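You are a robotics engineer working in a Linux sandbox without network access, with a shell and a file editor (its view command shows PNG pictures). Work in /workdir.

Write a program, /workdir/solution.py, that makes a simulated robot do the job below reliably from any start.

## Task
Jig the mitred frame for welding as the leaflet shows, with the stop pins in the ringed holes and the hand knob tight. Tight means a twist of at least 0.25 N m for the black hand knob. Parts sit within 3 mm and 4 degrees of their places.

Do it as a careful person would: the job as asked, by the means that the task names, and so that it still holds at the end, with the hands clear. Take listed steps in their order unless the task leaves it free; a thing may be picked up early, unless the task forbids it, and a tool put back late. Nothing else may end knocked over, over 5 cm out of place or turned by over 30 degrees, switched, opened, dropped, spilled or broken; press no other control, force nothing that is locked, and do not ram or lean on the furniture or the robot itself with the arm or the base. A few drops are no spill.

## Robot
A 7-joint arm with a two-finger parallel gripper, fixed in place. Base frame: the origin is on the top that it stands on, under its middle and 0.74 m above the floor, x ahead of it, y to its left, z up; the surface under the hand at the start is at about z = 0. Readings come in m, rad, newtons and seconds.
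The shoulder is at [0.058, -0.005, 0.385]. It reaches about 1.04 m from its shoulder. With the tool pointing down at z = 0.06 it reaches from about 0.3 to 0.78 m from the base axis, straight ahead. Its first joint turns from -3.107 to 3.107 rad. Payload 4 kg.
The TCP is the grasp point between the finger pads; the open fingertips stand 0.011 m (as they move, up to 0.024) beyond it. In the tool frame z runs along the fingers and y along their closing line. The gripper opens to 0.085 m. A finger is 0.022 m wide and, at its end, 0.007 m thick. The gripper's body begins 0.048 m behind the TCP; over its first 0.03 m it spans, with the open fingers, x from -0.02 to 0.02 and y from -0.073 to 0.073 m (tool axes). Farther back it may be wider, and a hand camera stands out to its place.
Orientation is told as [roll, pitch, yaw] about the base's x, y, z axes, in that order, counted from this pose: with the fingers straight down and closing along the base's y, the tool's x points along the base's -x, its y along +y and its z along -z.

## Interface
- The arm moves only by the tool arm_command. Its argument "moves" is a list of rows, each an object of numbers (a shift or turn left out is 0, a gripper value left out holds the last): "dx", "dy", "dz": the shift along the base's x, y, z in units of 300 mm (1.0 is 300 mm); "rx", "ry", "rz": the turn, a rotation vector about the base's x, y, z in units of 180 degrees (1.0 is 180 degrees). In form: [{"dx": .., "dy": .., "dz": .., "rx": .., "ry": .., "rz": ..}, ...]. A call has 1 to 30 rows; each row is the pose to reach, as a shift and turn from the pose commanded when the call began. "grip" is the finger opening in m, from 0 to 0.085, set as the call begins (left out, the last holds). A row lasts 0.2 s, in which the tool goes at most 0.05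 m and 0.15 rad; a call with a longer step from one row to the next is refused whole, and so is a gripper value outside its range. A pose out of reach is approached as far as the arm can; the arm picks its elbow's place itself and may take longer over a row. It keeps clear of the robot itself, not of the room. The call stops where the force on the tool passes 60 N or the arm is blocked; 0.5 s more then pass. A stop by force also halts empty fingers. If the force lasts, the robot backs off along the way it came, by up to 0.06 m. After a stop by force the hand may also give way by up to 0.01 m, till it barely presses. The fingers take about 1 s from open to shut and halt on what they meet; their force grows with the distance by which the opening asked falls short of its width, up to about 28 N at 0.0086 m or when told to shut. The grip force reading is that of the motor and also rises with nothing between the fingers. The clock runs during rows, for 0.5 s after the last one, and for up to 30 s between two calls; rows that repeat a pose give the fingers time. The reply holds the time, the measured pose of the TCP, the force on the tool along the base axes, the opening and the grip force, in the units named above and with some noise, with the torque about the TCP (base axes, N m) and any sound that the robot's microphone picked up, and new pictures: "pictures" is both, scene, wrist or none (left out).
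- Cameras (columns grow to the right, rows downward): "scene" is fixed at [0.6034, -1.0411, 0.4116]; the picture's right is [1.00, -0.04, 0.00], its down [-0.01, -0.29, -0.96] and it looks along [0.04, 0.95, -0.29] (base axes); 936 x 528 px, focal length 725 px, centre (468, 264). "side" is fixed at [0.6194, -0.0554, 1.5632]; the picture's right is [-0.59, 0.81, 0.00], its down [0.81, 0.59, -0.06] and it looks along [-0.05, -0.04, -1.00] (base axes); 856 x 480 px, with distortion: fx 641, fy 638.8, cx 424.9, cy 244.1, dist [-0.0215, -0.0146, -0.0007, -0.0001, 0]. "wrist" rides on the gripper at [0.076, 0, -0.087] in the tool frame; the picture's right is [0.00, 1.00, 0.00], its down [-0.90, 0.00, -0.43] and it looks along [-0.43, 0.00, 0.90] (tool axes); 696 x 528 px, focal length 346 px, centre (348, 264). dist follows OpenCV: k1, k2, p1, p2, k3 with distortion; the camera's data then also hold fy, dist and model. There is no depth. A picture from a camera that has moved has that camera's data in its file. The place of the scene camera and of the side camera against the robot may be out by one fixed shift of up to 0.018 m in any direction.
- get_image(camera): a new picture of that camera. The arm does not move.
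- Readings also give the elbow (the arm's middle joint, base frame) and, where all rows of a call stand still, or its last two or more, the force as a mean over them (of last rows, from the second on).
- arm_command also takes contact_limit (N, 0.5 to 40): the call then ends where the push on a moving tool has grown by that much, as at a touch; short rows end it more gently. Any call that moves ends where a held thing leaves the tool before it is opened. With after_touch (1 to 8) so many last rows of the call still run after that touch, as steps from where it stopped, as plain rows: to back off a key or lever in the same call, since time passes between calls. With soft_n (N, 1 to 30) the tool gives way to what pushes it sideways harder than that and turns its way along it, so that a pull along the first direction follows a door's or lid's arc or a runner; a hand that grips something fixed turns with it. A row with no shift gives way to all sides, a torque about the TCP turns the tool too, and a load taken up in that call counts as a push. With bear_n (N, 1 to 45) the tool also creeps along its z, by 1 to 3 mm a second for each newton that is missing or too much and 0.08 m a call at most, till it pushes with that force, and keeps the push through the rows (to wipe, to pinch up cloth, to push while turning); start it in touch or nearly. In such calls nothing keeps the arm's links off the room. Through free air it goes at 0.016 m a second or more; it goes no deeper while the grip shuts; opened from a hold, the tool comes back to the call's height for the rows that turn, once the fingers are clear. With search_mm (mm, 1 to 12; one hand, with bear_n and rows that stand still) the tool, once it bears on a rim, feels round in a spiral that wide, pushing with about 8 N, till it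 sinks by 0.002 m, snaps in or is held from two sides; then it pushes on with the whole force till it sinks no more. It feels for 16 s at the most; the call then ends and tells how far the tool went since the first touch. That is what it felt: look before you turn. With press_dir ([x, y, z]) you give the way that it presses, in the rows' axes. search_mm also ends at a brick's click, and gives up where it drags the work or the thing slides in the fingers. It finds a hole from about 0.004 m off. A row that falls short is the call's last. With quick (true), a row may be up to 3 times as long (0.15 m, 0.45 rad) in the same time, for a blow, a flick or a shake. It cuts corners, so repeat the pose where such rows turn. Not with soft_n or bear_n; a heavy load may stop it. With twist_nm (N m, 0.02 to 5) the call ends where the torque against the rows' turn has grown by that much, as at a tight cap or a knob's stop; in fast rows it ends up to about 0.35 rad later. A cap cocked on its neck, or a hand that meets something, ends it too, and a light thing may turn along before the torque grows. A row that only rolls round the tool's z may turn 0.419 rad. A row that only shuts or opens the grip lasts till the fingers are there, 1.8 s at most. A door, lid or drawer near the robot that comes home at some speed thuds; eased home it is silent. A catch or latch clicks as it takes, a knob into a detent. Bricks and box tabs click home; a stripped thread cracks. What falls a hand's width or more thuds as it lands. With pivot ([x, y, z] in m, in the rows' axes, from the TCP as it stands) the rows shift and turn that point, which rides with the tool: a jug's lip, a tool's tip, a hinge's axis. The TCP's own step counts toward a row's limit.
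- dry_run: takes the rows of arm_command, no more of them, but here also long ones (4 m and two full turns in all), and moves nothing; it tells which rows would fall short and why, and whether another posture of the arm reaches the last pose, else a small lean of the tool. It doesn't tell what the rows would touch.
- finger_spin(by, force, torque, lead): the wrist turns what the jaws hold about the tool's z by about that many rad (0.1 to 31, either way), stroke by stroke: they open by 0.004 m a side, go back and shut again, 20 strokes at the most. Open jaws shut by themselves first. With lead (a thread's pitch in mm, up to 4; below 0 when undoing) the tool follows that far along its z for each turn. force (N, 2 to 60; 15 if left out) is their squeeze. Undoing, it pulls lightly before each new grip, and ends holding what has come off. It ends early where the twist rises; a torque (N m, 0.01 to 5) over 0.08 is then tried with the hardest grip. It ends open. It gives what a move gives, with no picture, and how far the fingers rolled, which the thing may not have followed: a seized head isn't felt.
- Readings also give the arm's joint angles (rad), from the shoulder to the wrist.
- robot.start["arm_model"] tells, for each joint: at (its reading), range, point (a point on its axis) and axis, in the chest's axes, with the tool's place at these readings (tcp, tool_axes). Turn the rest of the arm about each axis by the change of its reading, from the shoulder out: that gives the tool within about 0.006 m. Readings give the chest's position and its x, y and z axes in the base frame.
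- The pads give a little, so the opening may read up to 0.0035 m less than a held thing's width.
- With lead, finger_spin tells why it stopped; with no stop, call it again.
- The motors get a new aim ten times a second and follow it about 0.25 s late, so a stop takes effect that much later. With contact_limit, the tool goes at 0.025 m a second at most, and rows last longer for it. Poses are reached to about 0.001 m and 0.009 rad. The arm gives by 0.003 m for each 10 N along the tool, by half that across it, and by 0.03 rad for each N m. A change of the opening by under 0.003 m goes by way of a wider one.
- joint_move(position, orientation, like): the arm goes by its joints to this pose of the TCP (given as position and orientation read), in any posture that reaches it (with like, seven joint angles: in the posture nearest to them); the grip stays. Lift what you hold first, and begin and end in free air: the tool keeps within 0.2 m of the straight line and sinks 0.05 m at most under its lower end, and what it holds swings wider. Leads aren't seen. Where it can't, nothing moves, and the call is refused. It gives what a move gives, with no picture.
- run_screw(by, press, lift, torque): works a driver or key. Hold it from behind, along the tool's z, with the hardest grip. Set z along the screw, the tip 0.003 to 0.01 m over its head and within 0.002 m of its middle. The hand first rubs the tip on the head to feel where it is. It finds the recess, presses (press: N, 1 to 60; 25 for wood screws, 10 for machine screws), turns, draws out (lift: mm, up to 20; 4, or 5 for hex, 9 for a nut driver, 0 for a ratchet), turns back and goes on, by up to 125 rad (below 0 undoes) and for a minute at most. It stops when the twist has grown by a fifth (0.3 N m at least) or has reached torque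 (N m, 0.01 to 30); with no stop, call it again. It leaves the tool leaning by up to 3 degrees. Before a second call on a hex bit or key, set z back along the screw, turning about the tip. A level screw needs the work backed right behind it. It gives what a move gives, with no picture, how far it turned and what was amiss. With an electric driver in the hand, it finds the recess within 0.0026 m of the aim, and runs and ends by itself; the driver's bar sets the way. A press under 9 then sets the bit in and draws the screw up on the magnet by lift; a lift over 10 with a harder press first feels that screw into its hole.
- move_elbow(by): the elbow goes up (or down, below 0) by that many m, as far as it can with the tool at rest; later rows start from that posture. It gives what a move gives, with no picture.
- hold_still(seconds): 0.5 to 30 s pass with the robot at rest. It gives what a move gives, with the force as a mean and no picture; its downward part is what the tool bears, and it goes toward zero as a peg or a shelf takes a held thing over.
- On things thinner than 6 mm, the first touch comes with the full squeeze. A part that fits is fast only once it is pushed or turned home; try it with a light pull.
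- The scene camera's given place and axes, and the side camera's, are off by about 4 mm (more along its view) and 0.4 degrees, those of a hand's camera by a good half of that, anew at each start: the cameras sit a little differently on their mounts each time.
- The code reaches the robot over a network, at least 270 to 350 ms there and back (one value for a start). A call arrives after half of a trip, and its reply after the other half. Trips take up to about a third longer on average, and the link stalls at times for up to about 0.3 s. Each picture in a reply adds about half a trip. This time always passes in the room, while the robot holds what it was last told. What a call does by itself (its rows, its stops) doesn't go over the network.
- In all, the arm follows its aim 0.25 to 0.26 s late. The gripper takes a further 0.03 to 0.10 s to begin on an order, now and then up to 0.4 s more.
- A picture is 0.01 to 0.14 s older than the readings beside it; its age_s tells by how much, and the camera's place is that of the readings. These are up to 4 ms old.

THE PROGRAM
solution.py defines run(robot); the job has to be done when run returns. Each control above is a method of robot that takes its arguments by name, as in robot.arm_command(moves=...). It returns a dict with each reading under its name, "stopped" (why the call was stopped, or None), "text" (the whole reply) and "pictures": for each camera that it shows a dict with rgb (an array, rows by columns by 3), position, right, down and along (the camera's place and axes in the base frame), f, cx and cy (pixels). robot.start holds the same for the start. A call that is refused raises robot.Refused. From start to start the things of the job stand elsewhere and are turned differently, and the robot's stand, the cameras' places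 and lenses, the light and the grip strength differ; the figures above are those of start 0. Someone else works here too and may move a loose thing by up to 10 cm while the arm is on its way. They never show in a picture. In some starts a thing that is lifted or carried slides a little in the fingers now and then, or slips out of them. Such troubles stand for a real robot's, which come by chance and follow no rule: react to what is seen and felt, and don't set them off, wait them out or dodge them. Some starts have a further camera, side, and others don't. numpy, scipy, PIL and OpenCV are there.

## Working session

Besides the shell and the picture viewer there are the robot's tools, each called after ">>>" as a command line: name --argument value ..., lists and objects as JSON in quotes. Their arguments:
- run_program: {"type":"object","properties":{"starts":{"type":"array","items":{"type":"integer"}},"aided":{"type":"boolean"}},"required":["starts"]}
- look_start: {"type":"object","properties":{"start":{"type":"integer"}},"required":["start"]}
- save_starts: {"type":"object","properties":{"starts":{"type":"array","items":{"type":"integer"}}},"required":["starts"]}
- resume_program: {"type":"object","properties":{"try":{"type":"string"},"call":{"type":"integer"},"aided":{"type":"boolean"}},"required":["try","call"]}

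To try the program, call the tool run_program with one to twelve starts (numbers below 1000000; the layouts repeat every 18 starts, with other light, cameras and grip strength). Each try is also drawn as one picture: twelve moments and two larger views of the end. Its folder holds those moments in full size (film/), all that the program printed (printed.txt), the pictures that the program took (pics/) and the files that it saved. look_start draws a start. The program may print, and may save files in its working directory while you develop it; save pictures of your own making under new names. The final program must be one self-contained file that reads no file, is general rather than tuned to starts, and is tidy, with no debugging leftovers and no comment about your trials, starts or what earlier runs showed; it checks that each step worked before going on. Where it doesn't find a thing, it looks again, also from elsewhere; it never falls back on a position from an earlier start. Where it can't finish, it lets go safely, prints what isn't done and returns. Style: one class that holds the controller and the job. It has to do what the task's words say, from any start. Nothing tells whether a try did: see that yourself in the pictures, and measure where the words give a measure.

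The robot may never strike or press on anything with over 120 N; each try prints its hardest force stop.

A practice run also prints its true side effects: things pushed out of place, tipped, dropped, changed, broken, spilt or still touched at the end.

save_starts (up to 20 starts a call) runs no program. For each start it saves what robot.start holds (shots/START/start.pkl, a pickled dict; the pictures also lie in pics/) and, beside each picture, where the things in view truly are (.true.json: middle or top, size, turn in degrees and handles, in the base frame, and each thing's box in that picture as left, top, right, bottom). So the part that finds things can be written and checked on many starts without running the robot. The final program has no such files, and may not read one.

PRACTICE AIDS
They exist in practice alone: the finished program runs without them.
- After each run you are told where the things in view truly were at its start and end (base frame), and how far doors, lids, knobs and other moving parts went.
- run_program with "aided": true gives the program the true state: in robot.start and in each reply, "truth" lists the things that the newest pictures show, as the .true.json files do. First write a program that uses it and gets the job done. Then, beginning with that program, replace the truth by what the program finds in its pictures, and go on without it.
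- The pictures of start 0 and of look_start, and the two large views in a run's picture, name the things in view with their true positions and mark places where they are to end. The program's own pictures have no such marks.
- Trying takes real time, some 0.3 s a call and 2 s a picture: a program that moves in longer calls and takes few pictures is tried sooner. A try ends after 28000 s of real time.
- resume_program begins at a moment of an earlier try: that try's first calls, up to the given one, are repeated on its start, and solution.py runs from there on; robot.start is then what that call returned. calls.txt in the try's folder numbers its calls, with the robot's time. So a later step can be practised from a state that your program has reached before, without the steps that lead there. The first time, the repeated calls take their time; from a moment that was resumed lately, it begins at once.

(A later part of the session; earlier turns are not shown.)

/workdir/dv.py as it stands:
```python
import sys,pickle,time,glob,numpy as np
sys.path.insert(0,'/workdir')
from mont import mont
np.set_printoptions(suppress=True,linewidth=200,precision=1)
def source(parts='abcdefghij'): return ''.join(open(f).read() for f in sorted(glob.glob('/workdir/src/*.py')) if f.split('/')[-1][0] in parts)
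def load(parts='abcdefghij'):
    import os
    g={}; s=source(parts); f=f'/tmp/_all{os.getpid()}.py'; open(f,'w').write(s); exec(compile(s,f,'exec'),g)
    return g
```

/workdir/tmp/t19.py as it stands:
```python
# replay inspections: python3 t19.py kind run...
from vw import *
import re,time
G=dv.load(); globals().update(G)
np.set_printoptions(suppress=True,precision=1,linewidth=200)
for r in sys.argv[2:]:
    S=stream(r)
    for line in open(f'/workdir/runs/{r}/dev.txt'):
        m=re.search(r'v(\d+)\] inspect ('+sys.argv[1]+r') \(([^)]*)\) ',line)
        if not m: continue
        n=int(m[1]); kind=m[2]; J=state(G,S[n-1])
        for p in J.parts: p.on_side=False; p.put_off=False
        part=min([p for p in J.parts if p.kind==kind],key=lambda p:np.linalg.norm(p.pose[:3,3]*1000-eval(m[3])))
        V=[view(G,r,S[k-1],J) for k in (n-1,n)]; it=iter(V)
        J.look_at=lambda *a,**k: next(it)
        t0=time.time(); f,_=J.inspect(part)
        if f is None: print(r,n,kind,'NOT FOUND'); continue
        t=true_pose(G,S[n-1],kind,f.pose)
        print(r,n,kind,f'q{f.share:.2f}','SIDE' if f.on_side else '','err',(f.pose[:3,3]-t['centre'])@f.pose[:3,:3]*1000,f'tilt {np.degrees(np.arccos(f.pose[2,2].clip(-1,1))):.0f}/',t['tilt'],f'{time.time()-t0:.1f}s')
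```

```bash
cd /workdir && sed -n 1,300p src/g_job.py
```

```text
    # ------------------------------------------------------------ handling

    def fits(self, tool, opening, solids, ways):
        """Whether the open hand has room at a pose and on the given ways out of it."""
        points = hand_skin(round(opening, 3))
        return (self.room([tool], points, solids) > 0.0015
                and self.room([shift(*(way * back)) @ tool for way in ways for back in (0.012, 0.026, 0.04, STAND_OFF)],
                              points, solids) > 0.0015)

    def way_out(self, kind, pose, tool, width, solids):
        """The least level shift after which a gripped part can be lifted, as from under the plate's rim."""
        own, hand = np.insert(apply(inverse(tool) @ pose, MODELS[kind].skin), 3, 0, 1), hand_skin(width)
        beside = [solid for solid in solids if self.room([tool], own, [solid]) > -0.004]
        needed = min(self.room([tool], own, beside), 0.002) - 0.001
        steps = [np.zeros(3)]
        steps += [length * spin[:3, 0] for length in (0.0025, 0.006, 0.012, 0.022, 0.035) for spin in spins(12)]
        for margin, step in product((0.0025, 0), steps):
            slide = [shift(*(step * share)) @ tool for share in (0.3, 0.65, 1)]
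            lift = [shift(z=z) @ slide[-1] for z in np.arange(0.007, 0.06, 0.007)]
            if (self.room(slide, own, beside) > needed and self.room(lift, own, beside) > needed + margin
                    and self.room(slide + lift, hand, solids) > 0.001):
                return step
        return None

    def targets(self, part, goals, costs=None):
        """How awkward each grip is at the best of a part's goals, and the best goal at which a grip has room.

        Goals that come with costs are mere places to set it down, for which a rough grip will do.
        """
        how, solids = HANDLING[part.kind], self.solids(part)
        places = np.reshape(goals, (-1, 1, 4, 4)) @ how.tools
        rough, costs = costs is not None, strain(places) + (0 if costs is None else costs[:, None])
        if part.kind == 'knob' and any(map(self.on_stud, goals)):
            costs[places[..., 2, 2] > -0.999] = np.inf

        @lru_cache(maxsize=None)
        def goal_for(grip):
            for index in ranked(costs[:, grip])[:60]:
                tool = places[index, grip]
                if self.fits(tool, how.widths[grip] + RELEASE, solids, (Z, -tool[:3, 2])):
                    return goals[index]

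        return SimpleNamespace(costs=costs.min(0, initial=np.inf), goal_for=goal_for, rough=rough)

    def grip_room(self, tool, width, opening, solids):
        """The least room that the hand has as it comes to a grip and shuts."""
        way = [tool @ shift(z=-back) for back in (0.012, 0.026, 0.04, STAND_OFF)]
        room = self.room([tool], hand_skin(opening), solids)
        if room > -0.004:
            room = min(room, self.room(way, hand_skin(opening), solids),
                       self.room([tool], hand_skin(width), solids) + 0.0003)
        return room if np.isfinite(strain(np.array([tool, way[-1]]))).all() else -1.0

    def eased(self, tool, width, opening, solids, carry):
        """A grip shifted and turned a little about the pads, to where the hand has the most room.

        The arm must still be able to take the pose to which the move called carry brings it.
        """
        def varied(change):
            return (tool @ PADS @ shift(0.004 * change[0], 0, 0.003 * change[1]) @ turn(change[2:] * (0.1, 0.15, 0.1))
                    @ inverse(PADS))

        def tightness(change):
            able = np.isfinite(strain(carry @ varied(change)))
            return -self.grip_room(varied(change), width, opening, solids) if able else 1.0

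        best = minimize(tightness, np.zeros(5), method='Nelder-Mead',
                        bounds=[(-1, 1), (-0.4, 1), (-1, 1), (-1, 1), (-1, 1)],
                        options={'initial_simplex': 0.4 * np.eye(6, 5, -1), 'maxfev': 120})
        return varied(best.x), -best.fun

    def roomy_grips(self, part, pose, targets):
        """Yield (pose as gripped, grip, tool pose, cost) for the grips that have room, easiest first.

        Where a rough grip will do, the nearest misses follow, eased into the room that there is.
        """
        how, solids, misses = HANDLING[part.kind], self.solids(part), []
        starts = pose @ how.turns
        tools = starts[:, None] @ how.tools
        costs = strain(tools) + how.costs + targets.costs
        for failure in self.failures:
            costs += 0.6 * np.exp(-np.sum(((tools - failure)[..., :3, :] * (2, 2, 2, 40)) ** 2, (-1, -2)))
        for start, grip in zip(*np.unravel_index(ranked(costs), costs.shape)):
            room = self.grip_room(tools[start, grip], how.widths[grip], how.openings[grip], solids)
            if room > 0.0015:
                yield starts[start], grip, tools[start, grip], costs[start, grip]
            elif room > -0.004 and targets.rough:
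                misses.append((0.0005 * costs[start, grip] - room, start, grip))
        for _, start, grip in islice((miss for miss in sorted(misses) if targets.goal_for(miss[2]) is not None), 12):
            carry = targets.goal_for(grip) @ inverse(starts[start])
            tool, room = self.eased(tools[start, grip], how.widths[grip], how.openings[grip], solids, carry)
            if room > 0.0012:
                yield starts[start], grip, tool, costs[start, grip]

    def plans(self, part, pose, targets):
        """Yield, easiest first, the grips that suit both a part at this pose and one of its targets."""
        how, stuck = HANDLING[part.kind], 0
        for start, grip, tool, cost in self.roomy_grips(part, pose, targets):
            if targets.goal_for(grip) is not None:
                slide = self.way_out(part.kind, pose, tool, how.widths[grip], self.solids(part))
                if slide is not None:
                    yield SimpleNamespace(start=start, tool=tool, before=tool @ shift(z=-STAND_OFF), slide=slide,
                                          width=how.widths[grip], opening=how.openings[grip],
                                          goal=targets.goal_for(grip), cost=cost)
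                stuck += slide is None
                if stuck > 25:
                    return

    def plan(self, part, targets):
        """The easiest grip on a part that the robot itself expects to get through with, or None."""
        for plan in islice(self.plans(part, part.pose, targets), 25):
            place = plan.goal @ inverse(plan.start) @ plan.tool
            stops = [plan.before, plan.tool, shift(z=0.08) @ plan.tool, shift(z=0.06) @ place, place]
            if self.feasible(polar(np.array(stops))):
                return plan
        return None

    def confirm(self, part, views):
        """Look once more from close by, as the part may have been moved meanwhile.

        A tube mirrors the dark hand there. Where a part was doubted before and yet found again, the
        views from farther off are trusted.
        """
        view, pose = self.take_view(), part.pose
        view.masks['steel'] |= view.masks['black']
        if not part.on_side:
            sifted = self.sifted(views + [view], part.kind, part)
            pose = self.measure(sifted, part.kind, pose, self.solids(part), 0.004)[0]
        share, seen = self.support([view], part.kind, part.pose, part)
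        if (share > 0.75 or seen < 0.2) and np.linalg.norm((pose - part.pose)[:3, 3]) < 0.006:
            part.pose = pose
        elif sum(np.linalg.norm((doubt - part.pose)[:3, 3]) < 0.012 for doubt in self.doubts) < 2:
            self.doubts.append(part.pose)
            raise Trouble(f'the {part.kind} is no longer where it was')

    def reach_for(self, part, views, targets):
        """Put the open fingers round a part so that it can be taken to one of its targets. Gives the plan, or None."""
        plan = self.plan(part, targets)
        if plan is None:
            return None
        self.travel(plan.before, plan.opening)
        self.confirm(part, views)
        plan = self.plan(part, targets)
        if plan is None:
            return None
        self.failures.append(plan.tool)
        if effort(self.pose, plan.before) > 0.004 or abs(self.reading['width'] - plan.opening) > 0.002:
            self.travel(plan.before, plan.opening)
        self.settle(plan.before, (plan.opening - plan.width) / 6)
        self.engaged = True
        if not self.creep(plan.tool):
            raise Trouble(f'the fingers met something on the way to the {part.kind}')
        self.settle(plan.tool)
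        self.hold, self.width = inverse(plan.tool) @ plan.start, plan.width
        self.hold[[0, 2], 3] = (inverse(self.pose) @ plan.start)[[0, 2], 3]
        return plan

    def take_hold(self, part):
        self.follow([self.pose], grip=0.0)
        if not self.grips(part):
            raise Trouble(f'the fingers did not close on the {part.kind}')
        self.failures.pop()
        self.held, part.slot = part, None

    def pick(self, part, views, targets):
        """Grip and lift a part so that it can be taken to one of its targets. Gives that goal, or None."""
        plan = self.reach_for(part, views, targets)
        if plan is None:
            return None
        self.take_hold(part)
        if plan.slide.any():
            self.creep(shift(*plan.slide) @ shift(z=0.001) @ self.pose)
        if not self.creep(shift(z=0.021) @ self.pose):
            raise Trouble(f'the {part.kind} caught on something')
        self.line(shift(z=0.04) @ self.pose)
        return plan.goal

    def put(self, goal, way_in):
        """Bring the held part down on a goal by touch."""
        kind = self.held.kind
        sag = 0.008 if kind in TUBES else 0.0035

        def tool_at(outward, up):
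            return shift(z=up) @ goal @ shift(y=outward) @ inverse(self.hold)

        def standing_proud():
            return (self.pose @ self.hold)[2, 3] - goal[2, 3]

        self.travel(tool_at(*way_in[0]))
        for _ in range(3 if kind in SEEN_IN_HAND else 1):
            if kind in SEEN_IN_HAND:
                self.see_held()
            self.settle(tool_at(*way_in[0]), 0.0015)
            if all(self.creep(tool_at(*offsets)) for offsets in way_in[1:]):
                self.settle(tool_at(*way_in[-1]), 0.0005)
                self.line(shift(z=-way_in[-1][1] - 0.007) @ self.pose, contact_limit=7)
            if standing_proud() > sag and kind not in TUBES:
                self.follow([self.pose] * 4, bear_n=10, search_mm=4, press_dir=[0, 0, -1])
            if standing_proud() < sag:
                return
            self.line(shift(z=way_in[0][1] - standing_proud()) @ self.pose)
        raise Trouble(f'the {kind} would not go down')

    def nudge(self, part, views, goal):
        """Slide a tube that lies almost in its slot the rest of the way. Gives whether it could be gripped."""
        if self.reach_for(part, views, self.targets(part, [goal])) is None:
            return False
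        self.nudges += 1
        self.take_hold(part)
        self.settle(goal @ shift(y=-0.0003, z=0.0005) @ inverse(self.hold), 0.0004)
        return True

    def let_go(self):
        """Open the fingers on a part that is down."""
        part, self.held = self.held, None
        part.pose = self.pose @ self.hold
        self.open_to(self.reading['width'] + RELEASE)

    def back_off(self):
        self.engaged = False
        self.creep(self.pose @ shift(z=-0.02))
        self.line(self.pose @ shift(z=0.02 - STAND_OFF))

    def free_spots(self, part):
        """Poses near by in which a part would rest with room all round, and how awkward its way on from each is."""
        how, solids, own = HANDLING[part.kind], self.solids(part), np.insert(MODELS[part.kind].skin, 3, 0, 1)
        grid = np.insert(lattice(self.bench.min(0), self.bench.max(0), 0.05), 2, self.table + 0.03, -1).reshape(-1, 3)
        radius, away = (np.hypot(*(grid - place)[:, :2].T) for place in (SHOULDER, part.pose[:3, 3]))
        usable = (inset(self.bench, grid) > 0.1) & (abs(radius - 0.47) < 0.15)
        usable &= (distance(grid, solids) > 0.07) & (away > 0.08)
        slots, spots, costs = self.targets(part, self.goals(part.kind)), [], []
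        for place in grid[ranked(np.where(usable, away, np.inf))]:
            for spin, rest in product(spins(12), how.rests):
                spot = shift(*place[:2], self.table) @ spin @ rest
                if clearance(np.c_[apply(spot, own[:, :3]), own[:, 3]], solids, -1, 0.04) > 0.035:
                    onward = next(self.plans(part, spot, slots), None) if np.abs(rest[2, :3]).max() > 0.99 else None
                    spots.append(spot)
                    costs.append(onward.cost if onward else 5.0)
            if len(spots) > 50 * len(how.rests):
                break
        turns = how.turns[::max(len(how.turns) // 4, 1)]
        return [spot @ spin for spot in spots for spin in turns], np.repeat(costs, len(turns))

    def set_down(self, goal):
        self.put(goal, SET_DOWN)
        self.let_go()
        self.back_off()

    def hardship(self, part, pose):
        """Roughly how hard a part would be to grip at a pose, for want of reach or of room."""
        how, radius = HANDLING[part.kind], np.hypot(*(pose[:3, 3] - SHOULDER)[:2])
        plain = np.flatnonzero(how.openings == how.openings[0])[::2]
        tools = (pose @ how.turns[::3])[:, None] @ how.tools[plain]
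        costs = strain(tools) + how.costs[plain]
        tools, costs = tools[np.isfinite(costs)], costs[np.isfinite(costs)]
        if len(costs):
            room = rough_room(tools, how.openings[0], self.solids(part), self.table - 0.005)
            costs += 200 * np.maximum(0.005 - room, 0)
        return np.min(costs, initial=4.0) + 6 * max(radius - 0.72, 0.22 - radius, 0)

    def shoves(self, part):
        """Level pushes, best first, each with the part's likely pose after it.

        A bar is pushed near an end, where it swings round rather than rolls over, or else lengthwise.
        A tube would veer off when pushed on its mitre, and is drawn along by its top instead, with the tool upright.
        """
        shape, solids, options = MODELS[part.kind], self.solids(part), []
        own, size = np.insert(shape.skin + 0.001 * part.pose[2, :3], 3, 0, 1), np.ptp(shape.skin[:, 0])
        needed = min(self.room([part.pose], own, solids), 0.004) - 0.0015
        lengthwise = turn(Z * heading(part.pose[:3, 2 if part.kind == 'pin' else 0]))
        levers = {0: (0.99 if part.kind == 'bridge' else 0, 1),
                  **both_ways({size / 2 - 0.035: (0, 0.3)} if size > 0.1 else {})}
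        for spin, lever in product(spins(24), levers):
            way, pose, pushes = (lengthwise @ spin)[:3, 0], part.pose, []
            if levers[lever][0] <= abs(spin[0, 0]) <= levers[lever][1]:
                for length in np.arange(0.01, 0.175 if size > 0.1 else 0.085, 0.01):
                    arm = lever * unit(pose[:3, 0] * (1, 1, 0))
                    swing = np.cross(arm, 0.01 * way) / (lever ** 2 + (0.36 * size) ** 2)
                    pose = moved(pose, np.r_[0.01 * way - np.cross(swing, arm), swing])
                    if (abs(way @ unit(arm)) > 0.6 or inset(self.bench, pose[:3, 3]) < 0.06
                            or self.room([pose], own, solids) < needed):
                        break
                    pushes.append(SimpleNamespace(point=apply(part.pose, lever * X), way=way, length=length, after=pose,
                                                  on_top=part.kind in TUBES and not lever))
            in_vain = sum(np.linalg.norm(point - apply(part.pose, lever * X)) < 0.015 for point in self.pushed)
            pushes = [(3 * push.length + self.hardship(part, push.after) + in_vain, push) for push in pushes[2::2]]
            options += sorted(pushes, key=itemgetter(0))[:2]
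        return [push for _, push in sorted(options, key=itemgetter(0))]

    def pusher(self, part, push):
        """The tool pose from which the shut fingers make a push, on the part or just clear of it, or None."""
        shape, hand, solids, way = MODELS[part.kind], hand_skin(0.0), self.solids(part), push.way
        heights, body = apply(part.pose, shape.skin)[:, 2], placed(part.pose, shape.solids)
        backs = np.arange(0.2, 0, -0.003)
        behind = 0.004 if push.on_top else backs[np.argmax(distance(push.point - np.outer(backs, way), body) < 0.012)]
        tools = turn(Z * heading(push.point - SHOULDER)) @ STANCES[STANCES[:, 2, 2] < -0.996 * push.on_top]
        tips = face(0.011, 0.007, fingertip(0)) @ tools[:, :3, :3].transpose(0, 2, 1)
        tools[:, :2, 3] = (push.point - behind * way - tips.mean(1))[:, :2]
        tools[:, 2, 3] = (heights.max() if push.on_top else heights.min() + 0.006) - tips[..., 2].min(1)
        askew = 1 - np.abs(unit(tools[:, :2, :2].transpose(0, 2, 1)) @ way[:2]).max(1)
```

```bash
cd /workdir && sed -n 300,580p src/g_job.py
```

```text
        askew = 1 - np.abs(unit(tools[:, :2, :2].transpose(0, 2, 1)) @ way[:2]).max(1)
        tools = tools[ranked(strain(tools) + strain(shift(*(push.length * way)) @ tools) + 2 * askew)]
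        for gone in (0, push.length / 2, push.length - 0.01):
            if len(tools):
                tools = tools[rough_room(shift(*(gone * way)) @ tools, 0.0, solids, self.table) > 0.001]
        for tool in tools[:60]:
            if not push.on_top:
                low = apply(tool, hand[:, :3])
                low = low[low[:, 2] < heights.max() + 0.005] - (backs[:, None, None] - 0.01) * way
                tool = shift(*(way * (0.01 - backs[np.argmax(distance(low, body).min(1) < 0.005) - 1]))) @ tool
            path = np.array([shift(z=z) @ tool for z in (STAND_OFF, 0.035, 0.017)]
                            + [shift(*(way * gone)) @ tool for gone in np.linspace(0, push.length + 0.006, 12)])
            if (np.isfinite(strain(path)).all() and self.room(path, hand, solids) > 0.001
                    and self.feasible(polar(path[[0, 3, -1]]))):
                return tool
        return None

    def stroke(self, part, views, tool, step, on_top):
        """Bring the shut fingers down on a part or beside it, and draw them along. Gives whether they got down."""
        above = shift(z=STAND_OFF) @ tool
        self.travel(above, 0.0)
        self.confirm(part, views)
        self.settle(above)
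        down = self.line(shift(z=-0.007) @ tool, contact_limit=4) if on_top else self.creep(tool)
        if down and on_top:
            self.line(shift(*step) @ self.pose, 0.001, bear_n=6, press_dir=[0, 0, -1])
        elif down:
            self.line(shift(*(step + 0.006 * unit(step))) @ self.pose, contact_limit=14)
            self.line(shift(*(-0.006 * unit(step))) @ self.pose)
        self.line(shift(z=STAND_OFF) @ self.pose)
        return down

    def shove(self, part, views):
        """Push a part that can't be gripped to where it can be."""
        for push in self.shoves(part):
            tool = self.pusher(part, push)
            if tool is not None:
                if self.stroke(part, views, tool, push.length * push.way, push.on_top):
                    part.pose = push.after
                self.pushed.append(push.point)
                return
        raise Trouble(f'the {part.kind} can be neither gripped nor pushed')

    def roll_over(self, part, views):
        """Tip a tube onto its next face, with the shut fingertips on its edge. Gives whether that could be done."""
        own, solids = np.insert(MODELS[part.kind].skin + 0.002 * part.pose[2, :3], 3, 0, 1), self.solids(part)
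        for side, spin in product((1, -1), spins(2)):
            way, top = side * unit(np.cross(Z, part.pose[:3, 0])), part.pose[:3, 3] + (0.0125 + fingertip(0)) * Z
            tool = shift(*(top + 0.0125 * way)) @ turn(Z * heading(part.pose[:3, 0])) @ spin @ DOWN
            path = np.array([shift(*(way * gone + Z * up)) @ tool
                             for gone, up in ((0, STAND_OFF), (0, 0), (0.033, -0.015))])
            if (abs(part.pose[2, 0]) < 0.07 and strain(path).max() < 0.6
                    and self.room(path, hand_skin(0.0), solids) > 0.004
                    and self.room([shift(*(0.035 * way)) @ part.pose], own, solids) > 0.001):
                if not self.stroke(part, views, tool, 0.033 * way, True):
                    return False
                part.pose = shift(*(0.014 * way)) @ part.pose
                return True
        return False

    # ------------------------------------------------------------ the job

    def slot_pose(self, kind, slot):
        return self.plate @ HANDLING[kind].slots[slot]

    def open_slots(self, kind):
        taken = [part.slot for part in self.parts if part.kind == kind]
        return [slot for slot in range(MODELS[kind].count) if slot not in taken]

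    def goals(self, kind):
        return [self.slot_pose(kind, slot) @ spin
                for slot, spin in product(self.open_slots(kind), HANDLING[kind].slot_turns)]

    def leeway(self, kind):
        """How far a part may sit from its slot: tubes start with a close bound, which eases with each nudge."""
        return np.minimum(HANDLING[kind].leeway * 1.1 ** self.nudges, np.maximum(HANDLING[kind].leeway, 0.002))

    def slot_of(self, kind, pose):
        """The open slot in which a part at this pose sits, or None. The knob counts only once it was felt tight."""
        for slot in self.open_slots(kind) if kind != 'knob' else ():
            error = inverse(self.slot_pose(kind, slot)) @ pose
            aligned = error[2, 2] if kind == 'pin' else abs(error[1, 1]) if kind == 'bridge' else error[1, 1]
            if np.all(np.abs(error[:3, 3]) < self.leeway(kind)) and aligned > 0.9985:
                return slot
        return None

    def loose(self):
        return [part for part in self.parts if part.slot is None]

    def fetch(self, kind):
        """Take one more part of a kind to its place, or make it easier to take."""
        loose = [part for part in self.loose() if part.kind == kind]
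        if not loose or len(self.parts) < self.counted:
            return self.search()
        chosen = min(loose, key=lambda part: (part.put_off, part.pose[2, 3] < self.plate[2, 3], part.pose[2, 2] > 0.9,
                                              np.linalg.norm((part.pose - self.pose)[:3, 3])))
        part, views = self.inspect(chosen)
        if part is None or part.slot is not None:
            return
        if kind == 'knob' and self.on_stud(part.pose):
            if self.reach_for(part, views, self.targets(part, [part.pose])) is None:
                raise Trouble('the knob is out of reach')
            return self.tighten(part)
        if part.on_side:
            return self.roll_over(part, views) or self.make_room(part, views)
        goal = min(self.goals(kind), key=lambda goal: effort(part.pose, goal))
        if not (kind in TUBES and effort(part.pose, goal) < 0.012 and self.nudge(part, views, goal)):
            goal = self.pick(part, views, self.targets(part, self.goals(kind)))
            if goal is None:
                part.put_off = True
                if chosen.put_off or len(loose) == 1:
                    self.make_room(part, views)
                return
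            self.put(goal, HANDLING[kind].way_in)
        self.let_go()
        if kind == 'knob':
            return self.tighten(part)
        self.back_off()
        part.pose, part.slot = goal, self.slot_of(kind, goal)
        if kind != 'pin':
            self.check(part)

    def move_aside(self, part, views):
        """Bring a part to where it can be gripped as its slot needs. Gives whether a grip was found."""
        goal = self.pick(part, views, self.targets(part, *self.free_spots(part)))
        if goal is not None:
            self.set_down(goal)
        return goal is not None

    def within_grasp(self, part, gone, built=(), rough=True):
        """Whether a part could be lifted, if these parts were gone and those solids were there."""
        parts, self.parts = self.parts, [other for other in self.parts if not any(other is one for one in gone)]
        self.fixtures['built'] = list(built)
        anywhere = SimpleNamespace(costs=0, goal_for=lambda grip: part.pose, rough=rough)
        plan = next(self.plans(part, part.pose, anywhere), None)
        self.parts = parts
        del self.fixtures['built']
        return plan is not None

    def make_room(self, part, views):
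        """Move a part that can't be taken to its slot, or else the loose part that is in the way."""
        if self.move_aside(part, views):
            return
        for other in self.loose():
            if (other is not part and distance(part.pose[:3, 3], placed(other.pose, MODELS[other.kind].solids)) < 0.11
                    and self.within_grasp(other, []) and self.within_grasp(part, [other])):
                other, views = self.inspect(other)
                return other and self.move_aside(other, views)
        self.shove(part, views)

    def lay_out(self):
        """Move aside what would be walled in by the time it is needed."""
        for part in self.loose():
            built = [solid for kind in PARTS[:min(PARTS.index(part.kind) + 1, 3)] for slot in HANDLING[kind].slots
                     for solid in placed(self.plate @ slot, MODELS[kind].solids)]
            others = [other for other in self.parts if other is not part]
            if not self.within_grasp(part, others, built, False) and self.within_grasp(part, others):
                part, views = self.inspect(part)
                if part:
                    self.make_room(part, views)

    def remeasure(self, part, views):
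        return self.measure_flat(self.sifted(views, part.kind, part), part.kind, part.pose, self.solids(part))

    def check(self, part):
        """Look closely at a fitted part, and count it as loose unless it sits in its slot."""
        shape = MODELS[part.kind]
        span = 0.17 + 0.25 * np.ptp(shape.skin[:, 0])
        views = [self.look_at(apply(part.pose, np.vstack(shape.hulls)), span, (), part)]
        part.pose, share, _ = self.remeasure(part, views)
        part.share = share  #dev
        part.slot = None
        if share > 0.5 and (part.kind != 'long' or self.shows_mitres(part, views)):
            part.slot = self.slot_of(part.kind, part.pose)

    def verify(self):
        """Look over all that is fitted, and look closely at whatever seems not to sit in its slot."""
        views = []
        for _ in range(2):
            views.append(self.look_at(apply(self.plate, face(0.15, 0.1, 0.02)), 0.27, views))
        for part in [part for part in self.parts if part.slot is not None]:
            pose, share, seen = self.remeasure(part, views)
            off = np.abs(apply(inverse(self.slot_pose(part.kind, part.slot)), pose[:3, 3]))
            self.noted(part, pose, share, off, self.support(views, part.kind, pose, part))  #dev
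            slack = 1.3 if self.open_slots('bridge') else 1.8
            limit = np.maximum(slack * HANDLING[part.kind].leeway, 1.2 * self.leeway(part.kind))
            if seen > 0.15 and (share < 0.4 or np.any(off > limit)):
                self.inspect(part)

    def on_stud(self, pose):
        place = apply(inverse(self.plate), pose[:3, 3])
        return np.hypot(*place[:2]) < 0.004 and place[2] > KNOB_HOME - 0.006

    def tighten(self, knob):
        """Run the knob, which stands between the open fingers, down the stud until it is tight."""
        for _ in range(6):
            stopped = self.call('finger_spin', by=25, force=20, torque=0.5, lead=1.25)
            if stopped:
                break
        knob.pose = self.pose @ self.hold
        self.back_off()
        if 'twist' not in (stopped or '') or abs(knob.pose[2, 3] - self.plate[2, 3] - KNOB_HOME) > 0.005:
            raise Trouble('the knob did not come tight')
        knob.pose, knob.slot = self.plate @ shift(z=KNOB_HOME), 0

    def recover(self):
        """Get the hand empty and clear, and find what was dropped."""
        if self.held:
            self.line(shift(z=0.03) @ self.pose, contact_limit=10)
            if self.held.kind in SEEN_IN_HAND:
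                self.see_held()
            self.held.pose = self.pose @ self.hold
            spots, costs = self.free_spots(self.held)
            tools = np.array(spots) @ inverse(self.hold)
            tight = [not self.fits(tool, self.width + RELEASE, self.solids(), [Z]) for tool in tools]
            self.set_down(spots[np.argmin(costs + strain(tools) + 10 * np.array(tight))])
        elif self.engaged and self.reading['finger_force'] > 5:
            self.open_to(min(self.reading['width'] + RELEASE, 0.085))
        if self.engaged:
            self.back_off()
        for part in [part for part in self.parts if part.lost]:
            self.inspect(part)
        self.keep_posture()

    def attempt(self, step, *arguments):
        """Carry out a step, anew after any trouble."""
        for _ in range(TRIES):
            try:
                self.recover()
                return step(*arguments)
            except Trouble as trouble:
                print(f'{trouble}; trying again')
        raise Trouble('a step kept going wrong')

    def do_job(self):
        self.attempt(self.survey)
        self.attempt(self.lay_out)
        kind = PARTS[0]
        for _ in range(STEPS):
            if not self.open_slots('knob'):
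                return
            if self.open_slots(kind):
                self.attempt(self.fetch, kind)
            else:
                self.attempt(self.verify)
                kind = next(filter(self.open_slots, PARTS))
        raise Trouble('too many steps were needed')

    def withdraw(self):
        """Leave the hand empty and well above the bench."""
        with suppress(Trouble):
            self.recover()
        with suppress(Trouble):
            if self.held:
                self.line(shift(z=-0.25) @ self.pose, contact_limit=5)
                self.let_go()
            self.creep(shift(z=0.03) @ self.pose)
            self.line(shift(z=max(0.25 - self.pose[2, 3], 0)) @ self.pose, 0.03)

    def run(self):
        try:
            self.do_job()
        except Trouble as trouble:
            print(f'Giving up: {trouble}.')
        self.withdraw()
        undone = [f'{len(self.open_slots(kind))} {kind}' for kind in PARTS if self.open_slots(kind)]
        print(f'Not fitted: {", ".join(undone)}.' if undone else 'The frame is jigged and the knob is tight.')


def run(robot):
    FrameJigger(robot).run()
```

```bash
cd /workdir && cmp solution.py tmp/final_v8.py && echo same && cat x_drop.py x_load.py build.py
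```

```text
same
_DROP = {'pin': 2, 'long': 1, 'short': 2, 'bridge': 1, 'knob': 1}
_P = {'pin': 0.35, 'long': 0.6, 'short': 0.6, 'bridge': 1, 'knob': 1}
_sweep0, _put0 = FrameJigger.sweep, FrameJigger.put
def _put1(J, goal, way_in):
    kind = J.held.kind
    rng = np.random.default_rng(int(J.reading['time_s'] * 1000))
    if way_in is not SET_DOWN and _DROP.get(kind) and rng.random() < _P[kind]:
        _DROP[kind] -= 1; _LIMIT.time += 100; _LIMIT.troubles += 1
        stops = J.route(shift(z=way_in[0][1]) @ goal @ inverse(J.hold), J.moving_points())
        poses = sum([leg(a, b, 0.034, True) for a, b in zip(stops, stops[1:]) if np.abs(a - b).max() > 1e-4], [])
        k = int(len(poses) * rng.uniform(0.2, 0.9))
        for i in range(0, k, 25): J.follow(poses[i:min(i + 25, k)])
        _say(J, 'FORCED DROP', kind, _mm(apply(inverse(J.plate), (J.pose @ J.hold)[:3, 3])))
        J.follow([shift(z=0.01 * i) @ pose for i, pose in enumerate(poses[k:k + 3])], grip=0.06)
    return _put0(J, goal, way_in)
FrameJigger.put = _put1
exec(open('/workdir/x_drop.py').read())
import sys,dv
s=dv.source()
if 'final' in sys.argv: s=''.join(l for l in s.splitlines(True) if not l.rstrip().endswith('#dev'))
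else: s+=open('hooks.py').read()
for extra in sys.argv[1:]:
    if extra.endswith('.py'): s+=open(extra).read()
    if ':' in extra:
        run,call=extra.split(':')
        s+=f"""
_init0 = FrameJigger.__init__
def _init1(J, robot):
    if robot.start['time_s'] < 1: return _init0(J, robot)
    if 'wrist' not in (robot.start.get('pictures') or {{}}):
        robot.start = robot.arm_command(moves=[{{}}], pictures='wrist')
    _init0(J, robot)
    f = open('/workdir/runs/{run}/steps.pkl', 'rb')
    while True:
        calls, t, state = _pk.load(f)
        if calls == {call}: break
    vars(J).update(state); _S.calls += calls; _LIMIT.time += t
    FrameJigger.survey = FrameJigger.lay_out = lambda J: None
    globals().get('_DROP', {{}}).update(long=0, short=0, bridge=0)
FrameJigger.__init__ = _init1
"""
open('solution.py','w').write(s); compile(s,'solution.py','exec'); print(len(dv.source().splitlines()),'lines')
```

```bash
cd /workdir/tmp && cat t51.py; (timeout 400 python3 t19.py 'short|long|bridge|knob' 031_start117 031_start123 > ra.txt 2>&1 & timeout 400 python3 t19.py 'short|long|bridge|knob' 031_start120 031_start125 > rb.txt 2>&1; wait); cat ra.txt rb.txt
```

```text
from vw import *
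G=dv.load(); globals().update(G); np.set_printoptions(suppress=True,precision=3,linewidth=200)
f=open('/workdir/runs/031_start125/steps.pkl','rb'); st=[]
while True:
    try: st.append(pickle.load(f))
    except EOFError: break
print([s[0] for s in st[-8:]])
S=stream('031_start125'); J=state(G,S[-1]); vars(J).update([s for s in st if s[0]==803][0][2])
print(J.held.kind,J.held.pose[:3,3],J.width)
tool=shift(z=0.061)@J.held.pose@inverse(J.hold)
print('tool',polar(tool),strain(tool), J.held.pose, J.hold)
print(J.fixtures.keys(), J.leaflet[:3,3], apply(J.plate,np.array([-.3404,.2406,-.0215])))
from scipy.spatial.transform import Rotation
def at(J,tool,w): J.reading=dict(J.reading,position=tool[:3,3],orientation=Rotation.from_matrix((tool@DOWN)[:3,:3]).as_euler('xyz'),width=w)
tools=[J.held.pose@s@inverse(J.hold) for s in spins(24)]
tool=min(tools,key=lambda t:abs(polar(t)[5]-np.radians(-46))); tool=shift(z=0.061)@tool
print('tool',polar(tool),strain(tool)); at(J,tool,0.0369)
pts=J.moving_points(); print('room here',J.room([tool],pts,J.solids()))
for z in (0.02,0.05,0.1,0.15,0.2,0.28): print(z,strain(shift(z=z)@tool),J.room([shift(z=z)@tool],pts,J.solids()))
spots,costs=J.free_spots(J.held); T=np.array(spots)@inverse(J.hold); c=costs+strain(T)
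for i in ranked(c)[:40:3]:
    t=shift(z=0.03)@T[i]; print(spots[i][:3,3],f'{c[i]:.2f}',polar(t),f'{J.room([t],pts,J.solids()):.3f}',J.fits(T[i],J.width+RELEASE,J.solids(),[Z]),J.route(t,pts) is not None)
031_start117 16 knob q0.93  err [-0.5 -0.2  0.4] tilt 0/ 0 2.9s
031_start117 74 long q0.83  err [ 0.1  1.5 -0.1] tilt 0/ 0 1.2s
031_start117 77 long q0.72  err [-0.   0.1 -0.1] tilt 0/ 0 1.1s
031_start117 80 long q0.71  err [-0.3  0.6 -0.1] tilt 0/ 180 6.2s
031_start117 82 long q0.76  err [-0.1  0.4 -0.1] tilt 0/ 180 0.6s
031_start117 86 long q0.78  err [-0.1  0.1 -0.1] tilt 0/ 0 0.6s
031_start117 92 short q0.73  err [-1.2  0.2 -0.1] tilt 0/ 0 0.5s
031_start117 95 short q0.79 SIDE err [ 0.4 -0.7 -0.1] tilt 0/ 90 5.5s
031_start117 97 short q0.59 SIDE err [-1.1  0.2 -0.1] tilt 0/ 90 16.0s
031_start117 100 short q0.68  err [ 0.1  0.3 -0.1] tilt 0/ 180 0.5s
031_start117 103 short q0.70 SIDE err [ 0.4 -0.3 -0.1] tilt 0/ 90 4.9s
031_start117 105 short q0.72  err [ 0.3  0.9 -0.1] tilt 0/ 0 0.5s
031_start117 108 short q0.87  err [-0.5 -0.1 -0.1] tilt 0/ 0 0.5s
031_start117 110 short q0.74  err [-0.4 -0.3 -0.1] tilt 0/ 0 0.4s
031_start117 114 short q0.59 SIDE err [-0.7  0.7 -0.4] tilt 3/ 90 6.2s
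031_start117 117 short q0.55 SIDE err [-0.9 -0.6 -0.1] tilt 0/ 90 6.2s
031_start117 120 short q0.85  err [-0.7 -0.5 -0.1] tilt 0/ 180 0.9s
031_start117 126 bridge q0.99  err [-0.1  0.3  0.4] tilt 0/ 0 0.7s
031_start117 129 bridge q0.80  err [ 0.1  0.7 -5.6] tilt 0/ 24 0.6s
031_start117 131 bridge q0.74  err [ 0.7  0.6 -5.6] tilt 0/ 24 0.6s
031_start117 134 bridge q0.99  err [ 0.6 -0.1  0.4] tilt 0/ 0 0.6s
031_start117 141 knob q0.93  err [-0.4  0.2  0.4] tilt 0/ 0 3.2s
031_start117 144 knob q0.96  err [ 0.2 -0.4  0.4] tilt 0/ 0 2.7s
031_start117 146 knob q0.93  err [ 0.2 -0.3  0.4] tilt 0/ 0 3.0s
031_start117 149 knob q0.92  err [-0.1  0.1  0.4] tilt 0/ 0 2.9s
031_start117 151 knob q0.93  err [ 0.1 -0.2  0.4] tilt 0/ 0 3.0s
031_start123 56 long q0.69  err [0.1 0.7 0.2] tilt 0/ 0 1.1s
031_start123 60 long q0.60  err [0.5 1.1 0.2] tilt 0/ 0 0.7s
031_start123 63 long q0.63 SIDE err [ 1.4 -1.8  0.7] tilt 15/ 100 7.2s
031_start123 65 long q0.79 SIDE err [ 1.1 -2.3 -0.6] tilt 14/ 100 8.7s
031_start123 68 long q0.66 SIDE err [ 0.7 -0.6  0.2] tilt 0/ 90 7.3s
031_start123 71 long q0.71  err [-0.3  0.9  0.2] tilt 0/ 180 0.6s
031_start123 75 long q0.81  err [ 0.7 -0.2  0.2] tilt 0/ 180 3.5s
031_start123 81 short q0.69  err [-0.   0.6  0.2] tilt 0/ 0 0.5s
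031_start123 84 short q0.75  err [0.1 0.3 0.2] tilt 0/ 0 0.6s
031_start123 86 short q0.70  err [ 0.5 -0.2  0.2] tilt 0/ 0 0.7s
031_start123 90 short q0.73  err [0.1 0.1 0.2] tilt 0/ 0 0.4s
031_start123 93 short q0.78  err [-2.   3.1 -2. ] tilt 15/ 21 6.4s
031_start123 95 short q0.66  err [-0.7  3.2  0.4] tilt 16/ 21 0.9s
031_start123 101 bridge q0.98  err [0.  0.  0.7] tilt 0/ 0 0.7s
031_start123 104 bridge q0.99  err [-0.6 -0.5  0.7] tilt 0/ 180 1.2s
031_start123 106 bridge q0.85  err [-0.2 -0.3  0.7] tilt 0/ 180 0.9s
Traceback (most recent call last):
  File "/workdir/tmp/t19.py", line 18, in <module>
    t=true_pose(G,S[n-1],kind,f.pose)
  File "/workdir/tmp/vw.py", line 36, in true_pose
    t=min([t for t in it[5] if kind in t['name']],key=lambda t:np.linalg.norm(t['centre']-pose[:3,3]))
ValueError: min() iterable argument is empty
031_start120 58 long q0.72  err [-0.6  0.5 -0.2] tilt 0/ 0 0.7s
031_start120 61 long q0.82  err [-0.4  0.6 -0.2] tilt 0/ 0 1.4s
031_start120 63 long q0.82  err [-0.2  0.1 -0.2] tilt 0/ 0 0.6s
031_start120 67 long q0.76  err [-0.3  1.1 -0.2] tilt 0/ 0 0.5s
031_start120 70 long q0.71  err [-1.   1.1 -0.2] tilt 0/ 0 0.5s
031_start120 73 long q0.87  err [ 0.3  0.6 -0.2] tilt 0/ 0 5.8s
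031_start120 76 long q0.80  err [-1.   0.2 -0.2] tilt 0/ 0 0.5s
031_start120 80 long q0.76  err [-0.4  0.4 -0.2] tilt 0/ 0 1.2s
031_start120 86 short q0.79  err [ 2.  -0.5 -0.2] tilt 0/ 0 0.8s
031_start120 89 short q0.54 SIDE err [ 0.7  1.1 -0.2] tilt 0/ 90 5.8s
031_start120 91 short q0.50 SIDE err [ 1.  -0.9 -0.2] tilt 0/ 90 6.4s
031_start120 94 short q0.46 SIDE err [ 2.1 -1.2 -0.2] tilt 0/ 90 5.5s
031_start120 97 short q0.63  err [ 0.4  0.7 -0.2] tilt 0/ 180 0.5s
031_start120 99 short q0.69  err [-0.9  0.9 -0.2] tilt 0/ 0 0.5s
031_start120 101 short q0.87  err [-0.3  0.4 -0.2] tilt 0/ 0 0.5s
031_start120 104 short q0.70  err [ 0.1  1.  -0.2] tilt 0/ 0 0.5s
031_start120 108 short q0.66  err [ 0.5  0.8 -0.2] tilt 0/ 180 0.4s
031_start120 111 short q0.68  err [-2.1  0.3 -0.2] tilt 0/ 0 0.5s
031_start120 113 short q0.62  err [-0.8  0.3 -0.2] tilt 0/ 0 0.4s
031_start120 119 short q0.78  err [ 0.2 -1.4 -0.2] tilt 0/ 0 1.0s
031_start120 121 short q0.83  err [ 0.1 -1.2 -0.2] tilt 0/ 0 1.0s
031_start120 127 bridge q0.97  err [0.  0.1 0.3] tilt 0/ 0 0.8s
031_start120 130 bridge q1.00  err [0.3 0.3 0.3] tilt 0/ 180 0.5s
031_start120 132 bridge q0.98  err [0.9 0.3 0.3] tilt 0/ 180 0.7s
031_start120 135 bridge q0.99  err [ 0.9 -0.2  0.3] tilt 0/ 180 0.6s
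031_start120 142 knob q0.90  err [-0.3  0.   0.3] tilt 0/ 0 2.9s
031_start120 145 knob NOT FOUND
031_start120 155 knob q0.97  err [ 0.2  0.6 -3.2] tilt 179/ 180 2.9s
031_start120 158 knob q0.81  err [ 0.7 -0.5 -0.9] tilt 79/ 79 2.8s
031_start120 161 knob q0.90  err [0.6 0.3 0.3] tilt 0/ 0 2.8s
031_start125 47 long q0.80  err [ 0.   0.1 -0.9] tilt 0/ 0 0.6s
031_start125 50 long q0.77  err [ 0.5 -0.8  0.1] tilt 12/ 168 1.3s
031_start125 60 long q0.91  err [ 0.8  0.4 -0.9] tilt 0/ 0 0.5s
031_start125 62 long q0.72  err [ 0.2 -0.3  0.5] tilt 12/ 168 1.6s
031_start125 64 long q0.74  err [-0.8  0.  -1.4] tilt 11/ 168 1.0s
031_start125 67 long q0.73  err [-0.5 -0.3 -0.4] tilt 12/ 168 1.0s
031_start125 69 long q0.72  err [-0.7 -1.6 -2.5] tilt 11/ 168 1.0s
031_start125 72 long q0.69  err [0.2 0.4 1.3] tilt 11/ 169 1.2s
031_start125 75 long q0.83  err [-0.5  0.6 -0.2] tilt 11/ 169 1.1s
031_start125 79 long q0.91  err [ 0.7 -0.3 -0.9] tilt 0/ 180 1.4s
031_start125 83 long q0.89  err [ 0.3  0.4 -0.9] tilt 0/ 0 0.5s
031_start125 86 long q0.64  err [ 0.4  0.7 -0.9] tilt 0/ 0 0.5s
031_start125 92 short q0.74  err [-1.6  0.5 -0.9] tilt 0/ 0 0.4s
031_start125 95 short q0.80  err [-0.3  1.3 -0.9] tilt 0/ 180 0.5s
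031_start125 97 short q0.73  err [ 0.2  0.9 -0.9] tilt 0/ 180 0.5s
031_start125 100 short q0.75 SIDE err [-0.6 -0.  -0.9] tilt 0/ 90 6.2s
031_start125 102 short q0.68 SIDE err [-0.8 -0.3 -0.9] tilt 0/ 90 6.4s
031_start125 105 short q0.64 SIDE err [-0.2  0.6 -0.9] tilt 0/ 90 5.8s
031_start125 108 short q0.73  err [ 1.2 -0.2 -0.9] tilt 0/ 0 0.5s
031_start125 112 short q0.86  err [-0.3  0.8 -0.9] tilt 0/ 0 0.4s
031_start125 118 short q0.91  err [-0.9 -0.4 -0.9] tilt 0/ 0 5.3s
031_start125 120 bridge q1.00  err [ 0.3 -0.2 -0.4] tilt 0/ 0 0.7s
031_start125 123 bridge q0.98  err [-0.1  0.5 -0.4] tilt 0/ 0 0.7s
031_start125 125 bridge q1.00  err [-0.2  0.3 -0.4] tilt 0/ 0 0.8s
031_start125 128 bridge q0.97  err [-0.6  0.3 -0.4] tilt 0/ 0 0.6s
031_start125 135 knob q0.91  err [-0.3 -0.1 -0.4] tilt 0/ 0 4.5s
031_start125 138 knob q0.97  err [-0.3  0.6 -0.4] tilt 0/ 0 2.6s
031_start125 140 knob q0.96  err [-0.5  0.4 -0.4] tilt 0/ 0 2.9s
031_start125 143 knob q0.88  err [ 0.1 -0.  -0.4] tilt 0/ 0 2.9s
031_start125 146 knob q0.67  err [-0.1  0.   0.4] tilt 180/ 180 21.0s
031_start125 148 knob q0.74  err [-0.2  0.2  0.4] tilt 180/ 180 18.3s
```

```bash
cd /workdir/tmp && cat vw.py | head -60; grep -n "inspect knob" ../runs/031_start123/dev.txt | head -20; sed -i 's/^        t=true_pose(G,S\[n-1\],kind,f.pose)/        if not any(kind in t["name"] for t in S[n-1][5]): print(r,n,kind,"no truth",f.pose[:3,3],f.share,[(t["name"],t["centre"]*1000) for it in S[n-6:n+6] for t in it[5] if kind in t["name"]]); continue\n&/' t19.py; python3 t19.py knob 031_start123
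```

```text
import sys,pickle,glob,cv2,numpy as np
sys.path.insert(0,'/workdir')
import dv
from types import SimpleNamespace
def stream(run):
    f=open(f'/workdir/runs/{run}/views.pkl','rb'); out=[]
    while True:
        try: out.append(pickle.load(f))
        except EOFError: return out
def state(G,item):
    J=G['FrameJigger'].__new__(G['FrameJigger']); vars(J).update({"nudges":0,"doubts":[],"pushed":[],"counted":12,**item[4]}); J.reading=item[6]; return J
def view(G,run,item,J=None):
    v=SimpleNamespace(**item[2]); v.rgb=cv2.imread(sorted(glob.glob(f'/workdir/runs/{run}/pics/*_wrist.png'),key=lambda f:int(f.split('/')[-1].split('_')[0]))[item[0]])[...,::-1].copy()
    (J or state(G,item)).develop(v); return v
def draw(G,v,items,k=1,crop=None):
    im=cv2.resize(v.rgb[...,::-1].copy(),None,fx=k,fy=k,interpolation=cv2.INTER_CUBIC)
    im=(255*(im/255.)**0.7).astype(np.uint8)
    for hulls,pose,c in items:
        for u in G['project'](v,G['outline'](v,hulls,pose,3./k)[0])[0]:
            u=np.rint((u+0.5)*k-0.5).astype(int)
            if 0<=u[0]<im.shape[1] and 0<=u[1]<im.shape[0]: im[u[1],u[0]]=c
    if crop is not None:
        c,w,h=crop; x,y=(np.clip(G['project'](v,c)[0],(w,h),(696-w,528-h))*k).astype(int); im=im[max(y-h*k,0):y+h*k,max(x-w*k,0):x+w*k]
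    return im
def recal(G,r):
    """Plate and mount as the reading-based calibration gives them."""
    S=stream(r); J=state(G,S[14]); V=[view(G,r,it,J) for it in S[:14]]
    for v,it in zip(V,S): v.hand=state(G,it).pose; v.eye=v.hand@J.mount
    J.calibrate(V); J.calibrate(V); return J.plate,J.mount,J.table,J.fixtures['plate']
def both(G,r,it,cal=None):
    J=state(G,it)
    if cal: J.plate,J.mount,J.table,J.fixtures['plate']=cal
    v=view(G,r,it,J); v.hand=J.pose; v.eye=v.hand@J.mount
    return J,v
def true_pose(G,it,kind,pose):
    t=min([t for t in it[5] if kind in t['name']],key=lambda t:np.linalg.norm(t['centre']-pose[:3,3]))
    return t

import functools
@functools.lru_cache(None)
def stream_n(run): return stream(run)
174:[1265.7 c666 v116] inspect knob (189.3,26.9,14.7) moved(-0.5,1.0,-0.0) q0.83 err(0.8,0.9,0.7) tilt 0/0 known 12
181:[1321.6 c697 v119] inspect knob (399.6,-220.1,14.8) moved(-1.4,0.7,-0.0) q0.89 err(0.1,-0.4,0.7) tilt 0/0 known 12
187:[1358.6 c718 v122] inspect knob (386.4,71.5,142.8) moved(23.2,-75.7,-86.1) q0.79 err(0.6,-0.2,0.7) tilt 180/180 known 12
188:[1376.6 c724 v124] inspect knob (409.6,-4.2,56.7) moved(0.2,0.2,1.9) q0.69 err(0.8,-0.0,2.6) tilt 179/180 known 12
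196:[1461.8 c759 v127] inspect knob (350.2,-170.7,22.3) NOT FOUND known 11
200:[1533.0 c785 v137] inspect knob (347.5,-179.6,20.2) NOT FOUND known 11
205:[1660.9 c833 v157] inspect knob (347.6,-180.4,20.2) NOT FOUND known 11
031_start123 116 knob q0.83  err [1.  0.6 0.7] tilt 0/ 0 2.8s
031_start123 119 knob q0.89  err [-0.1 -0.4  0.7] tilt 0/ 0 2.8s
031_start123 122 knob q0.79  err [ 0.6  0.1 -0.7] tilt 180/ 180 9.3s
031_start123 124 knob q0.69  err [ 0.8 -0.1 -2.6] tilt 179/ 180 13.5s
031_start123 127 knob q0.89  err [ 1.3  0.  -0.8] tilt 80/ 79 2.9s
031_start123 137 knob q0.93  err [ 0.2  0.1 -0.9] tilt 82/ 79 2.9s
031_start123 157 knob q0.91  err [ 1.1 -0.3 -0.4] tilt 79/ 79 2.9s
```

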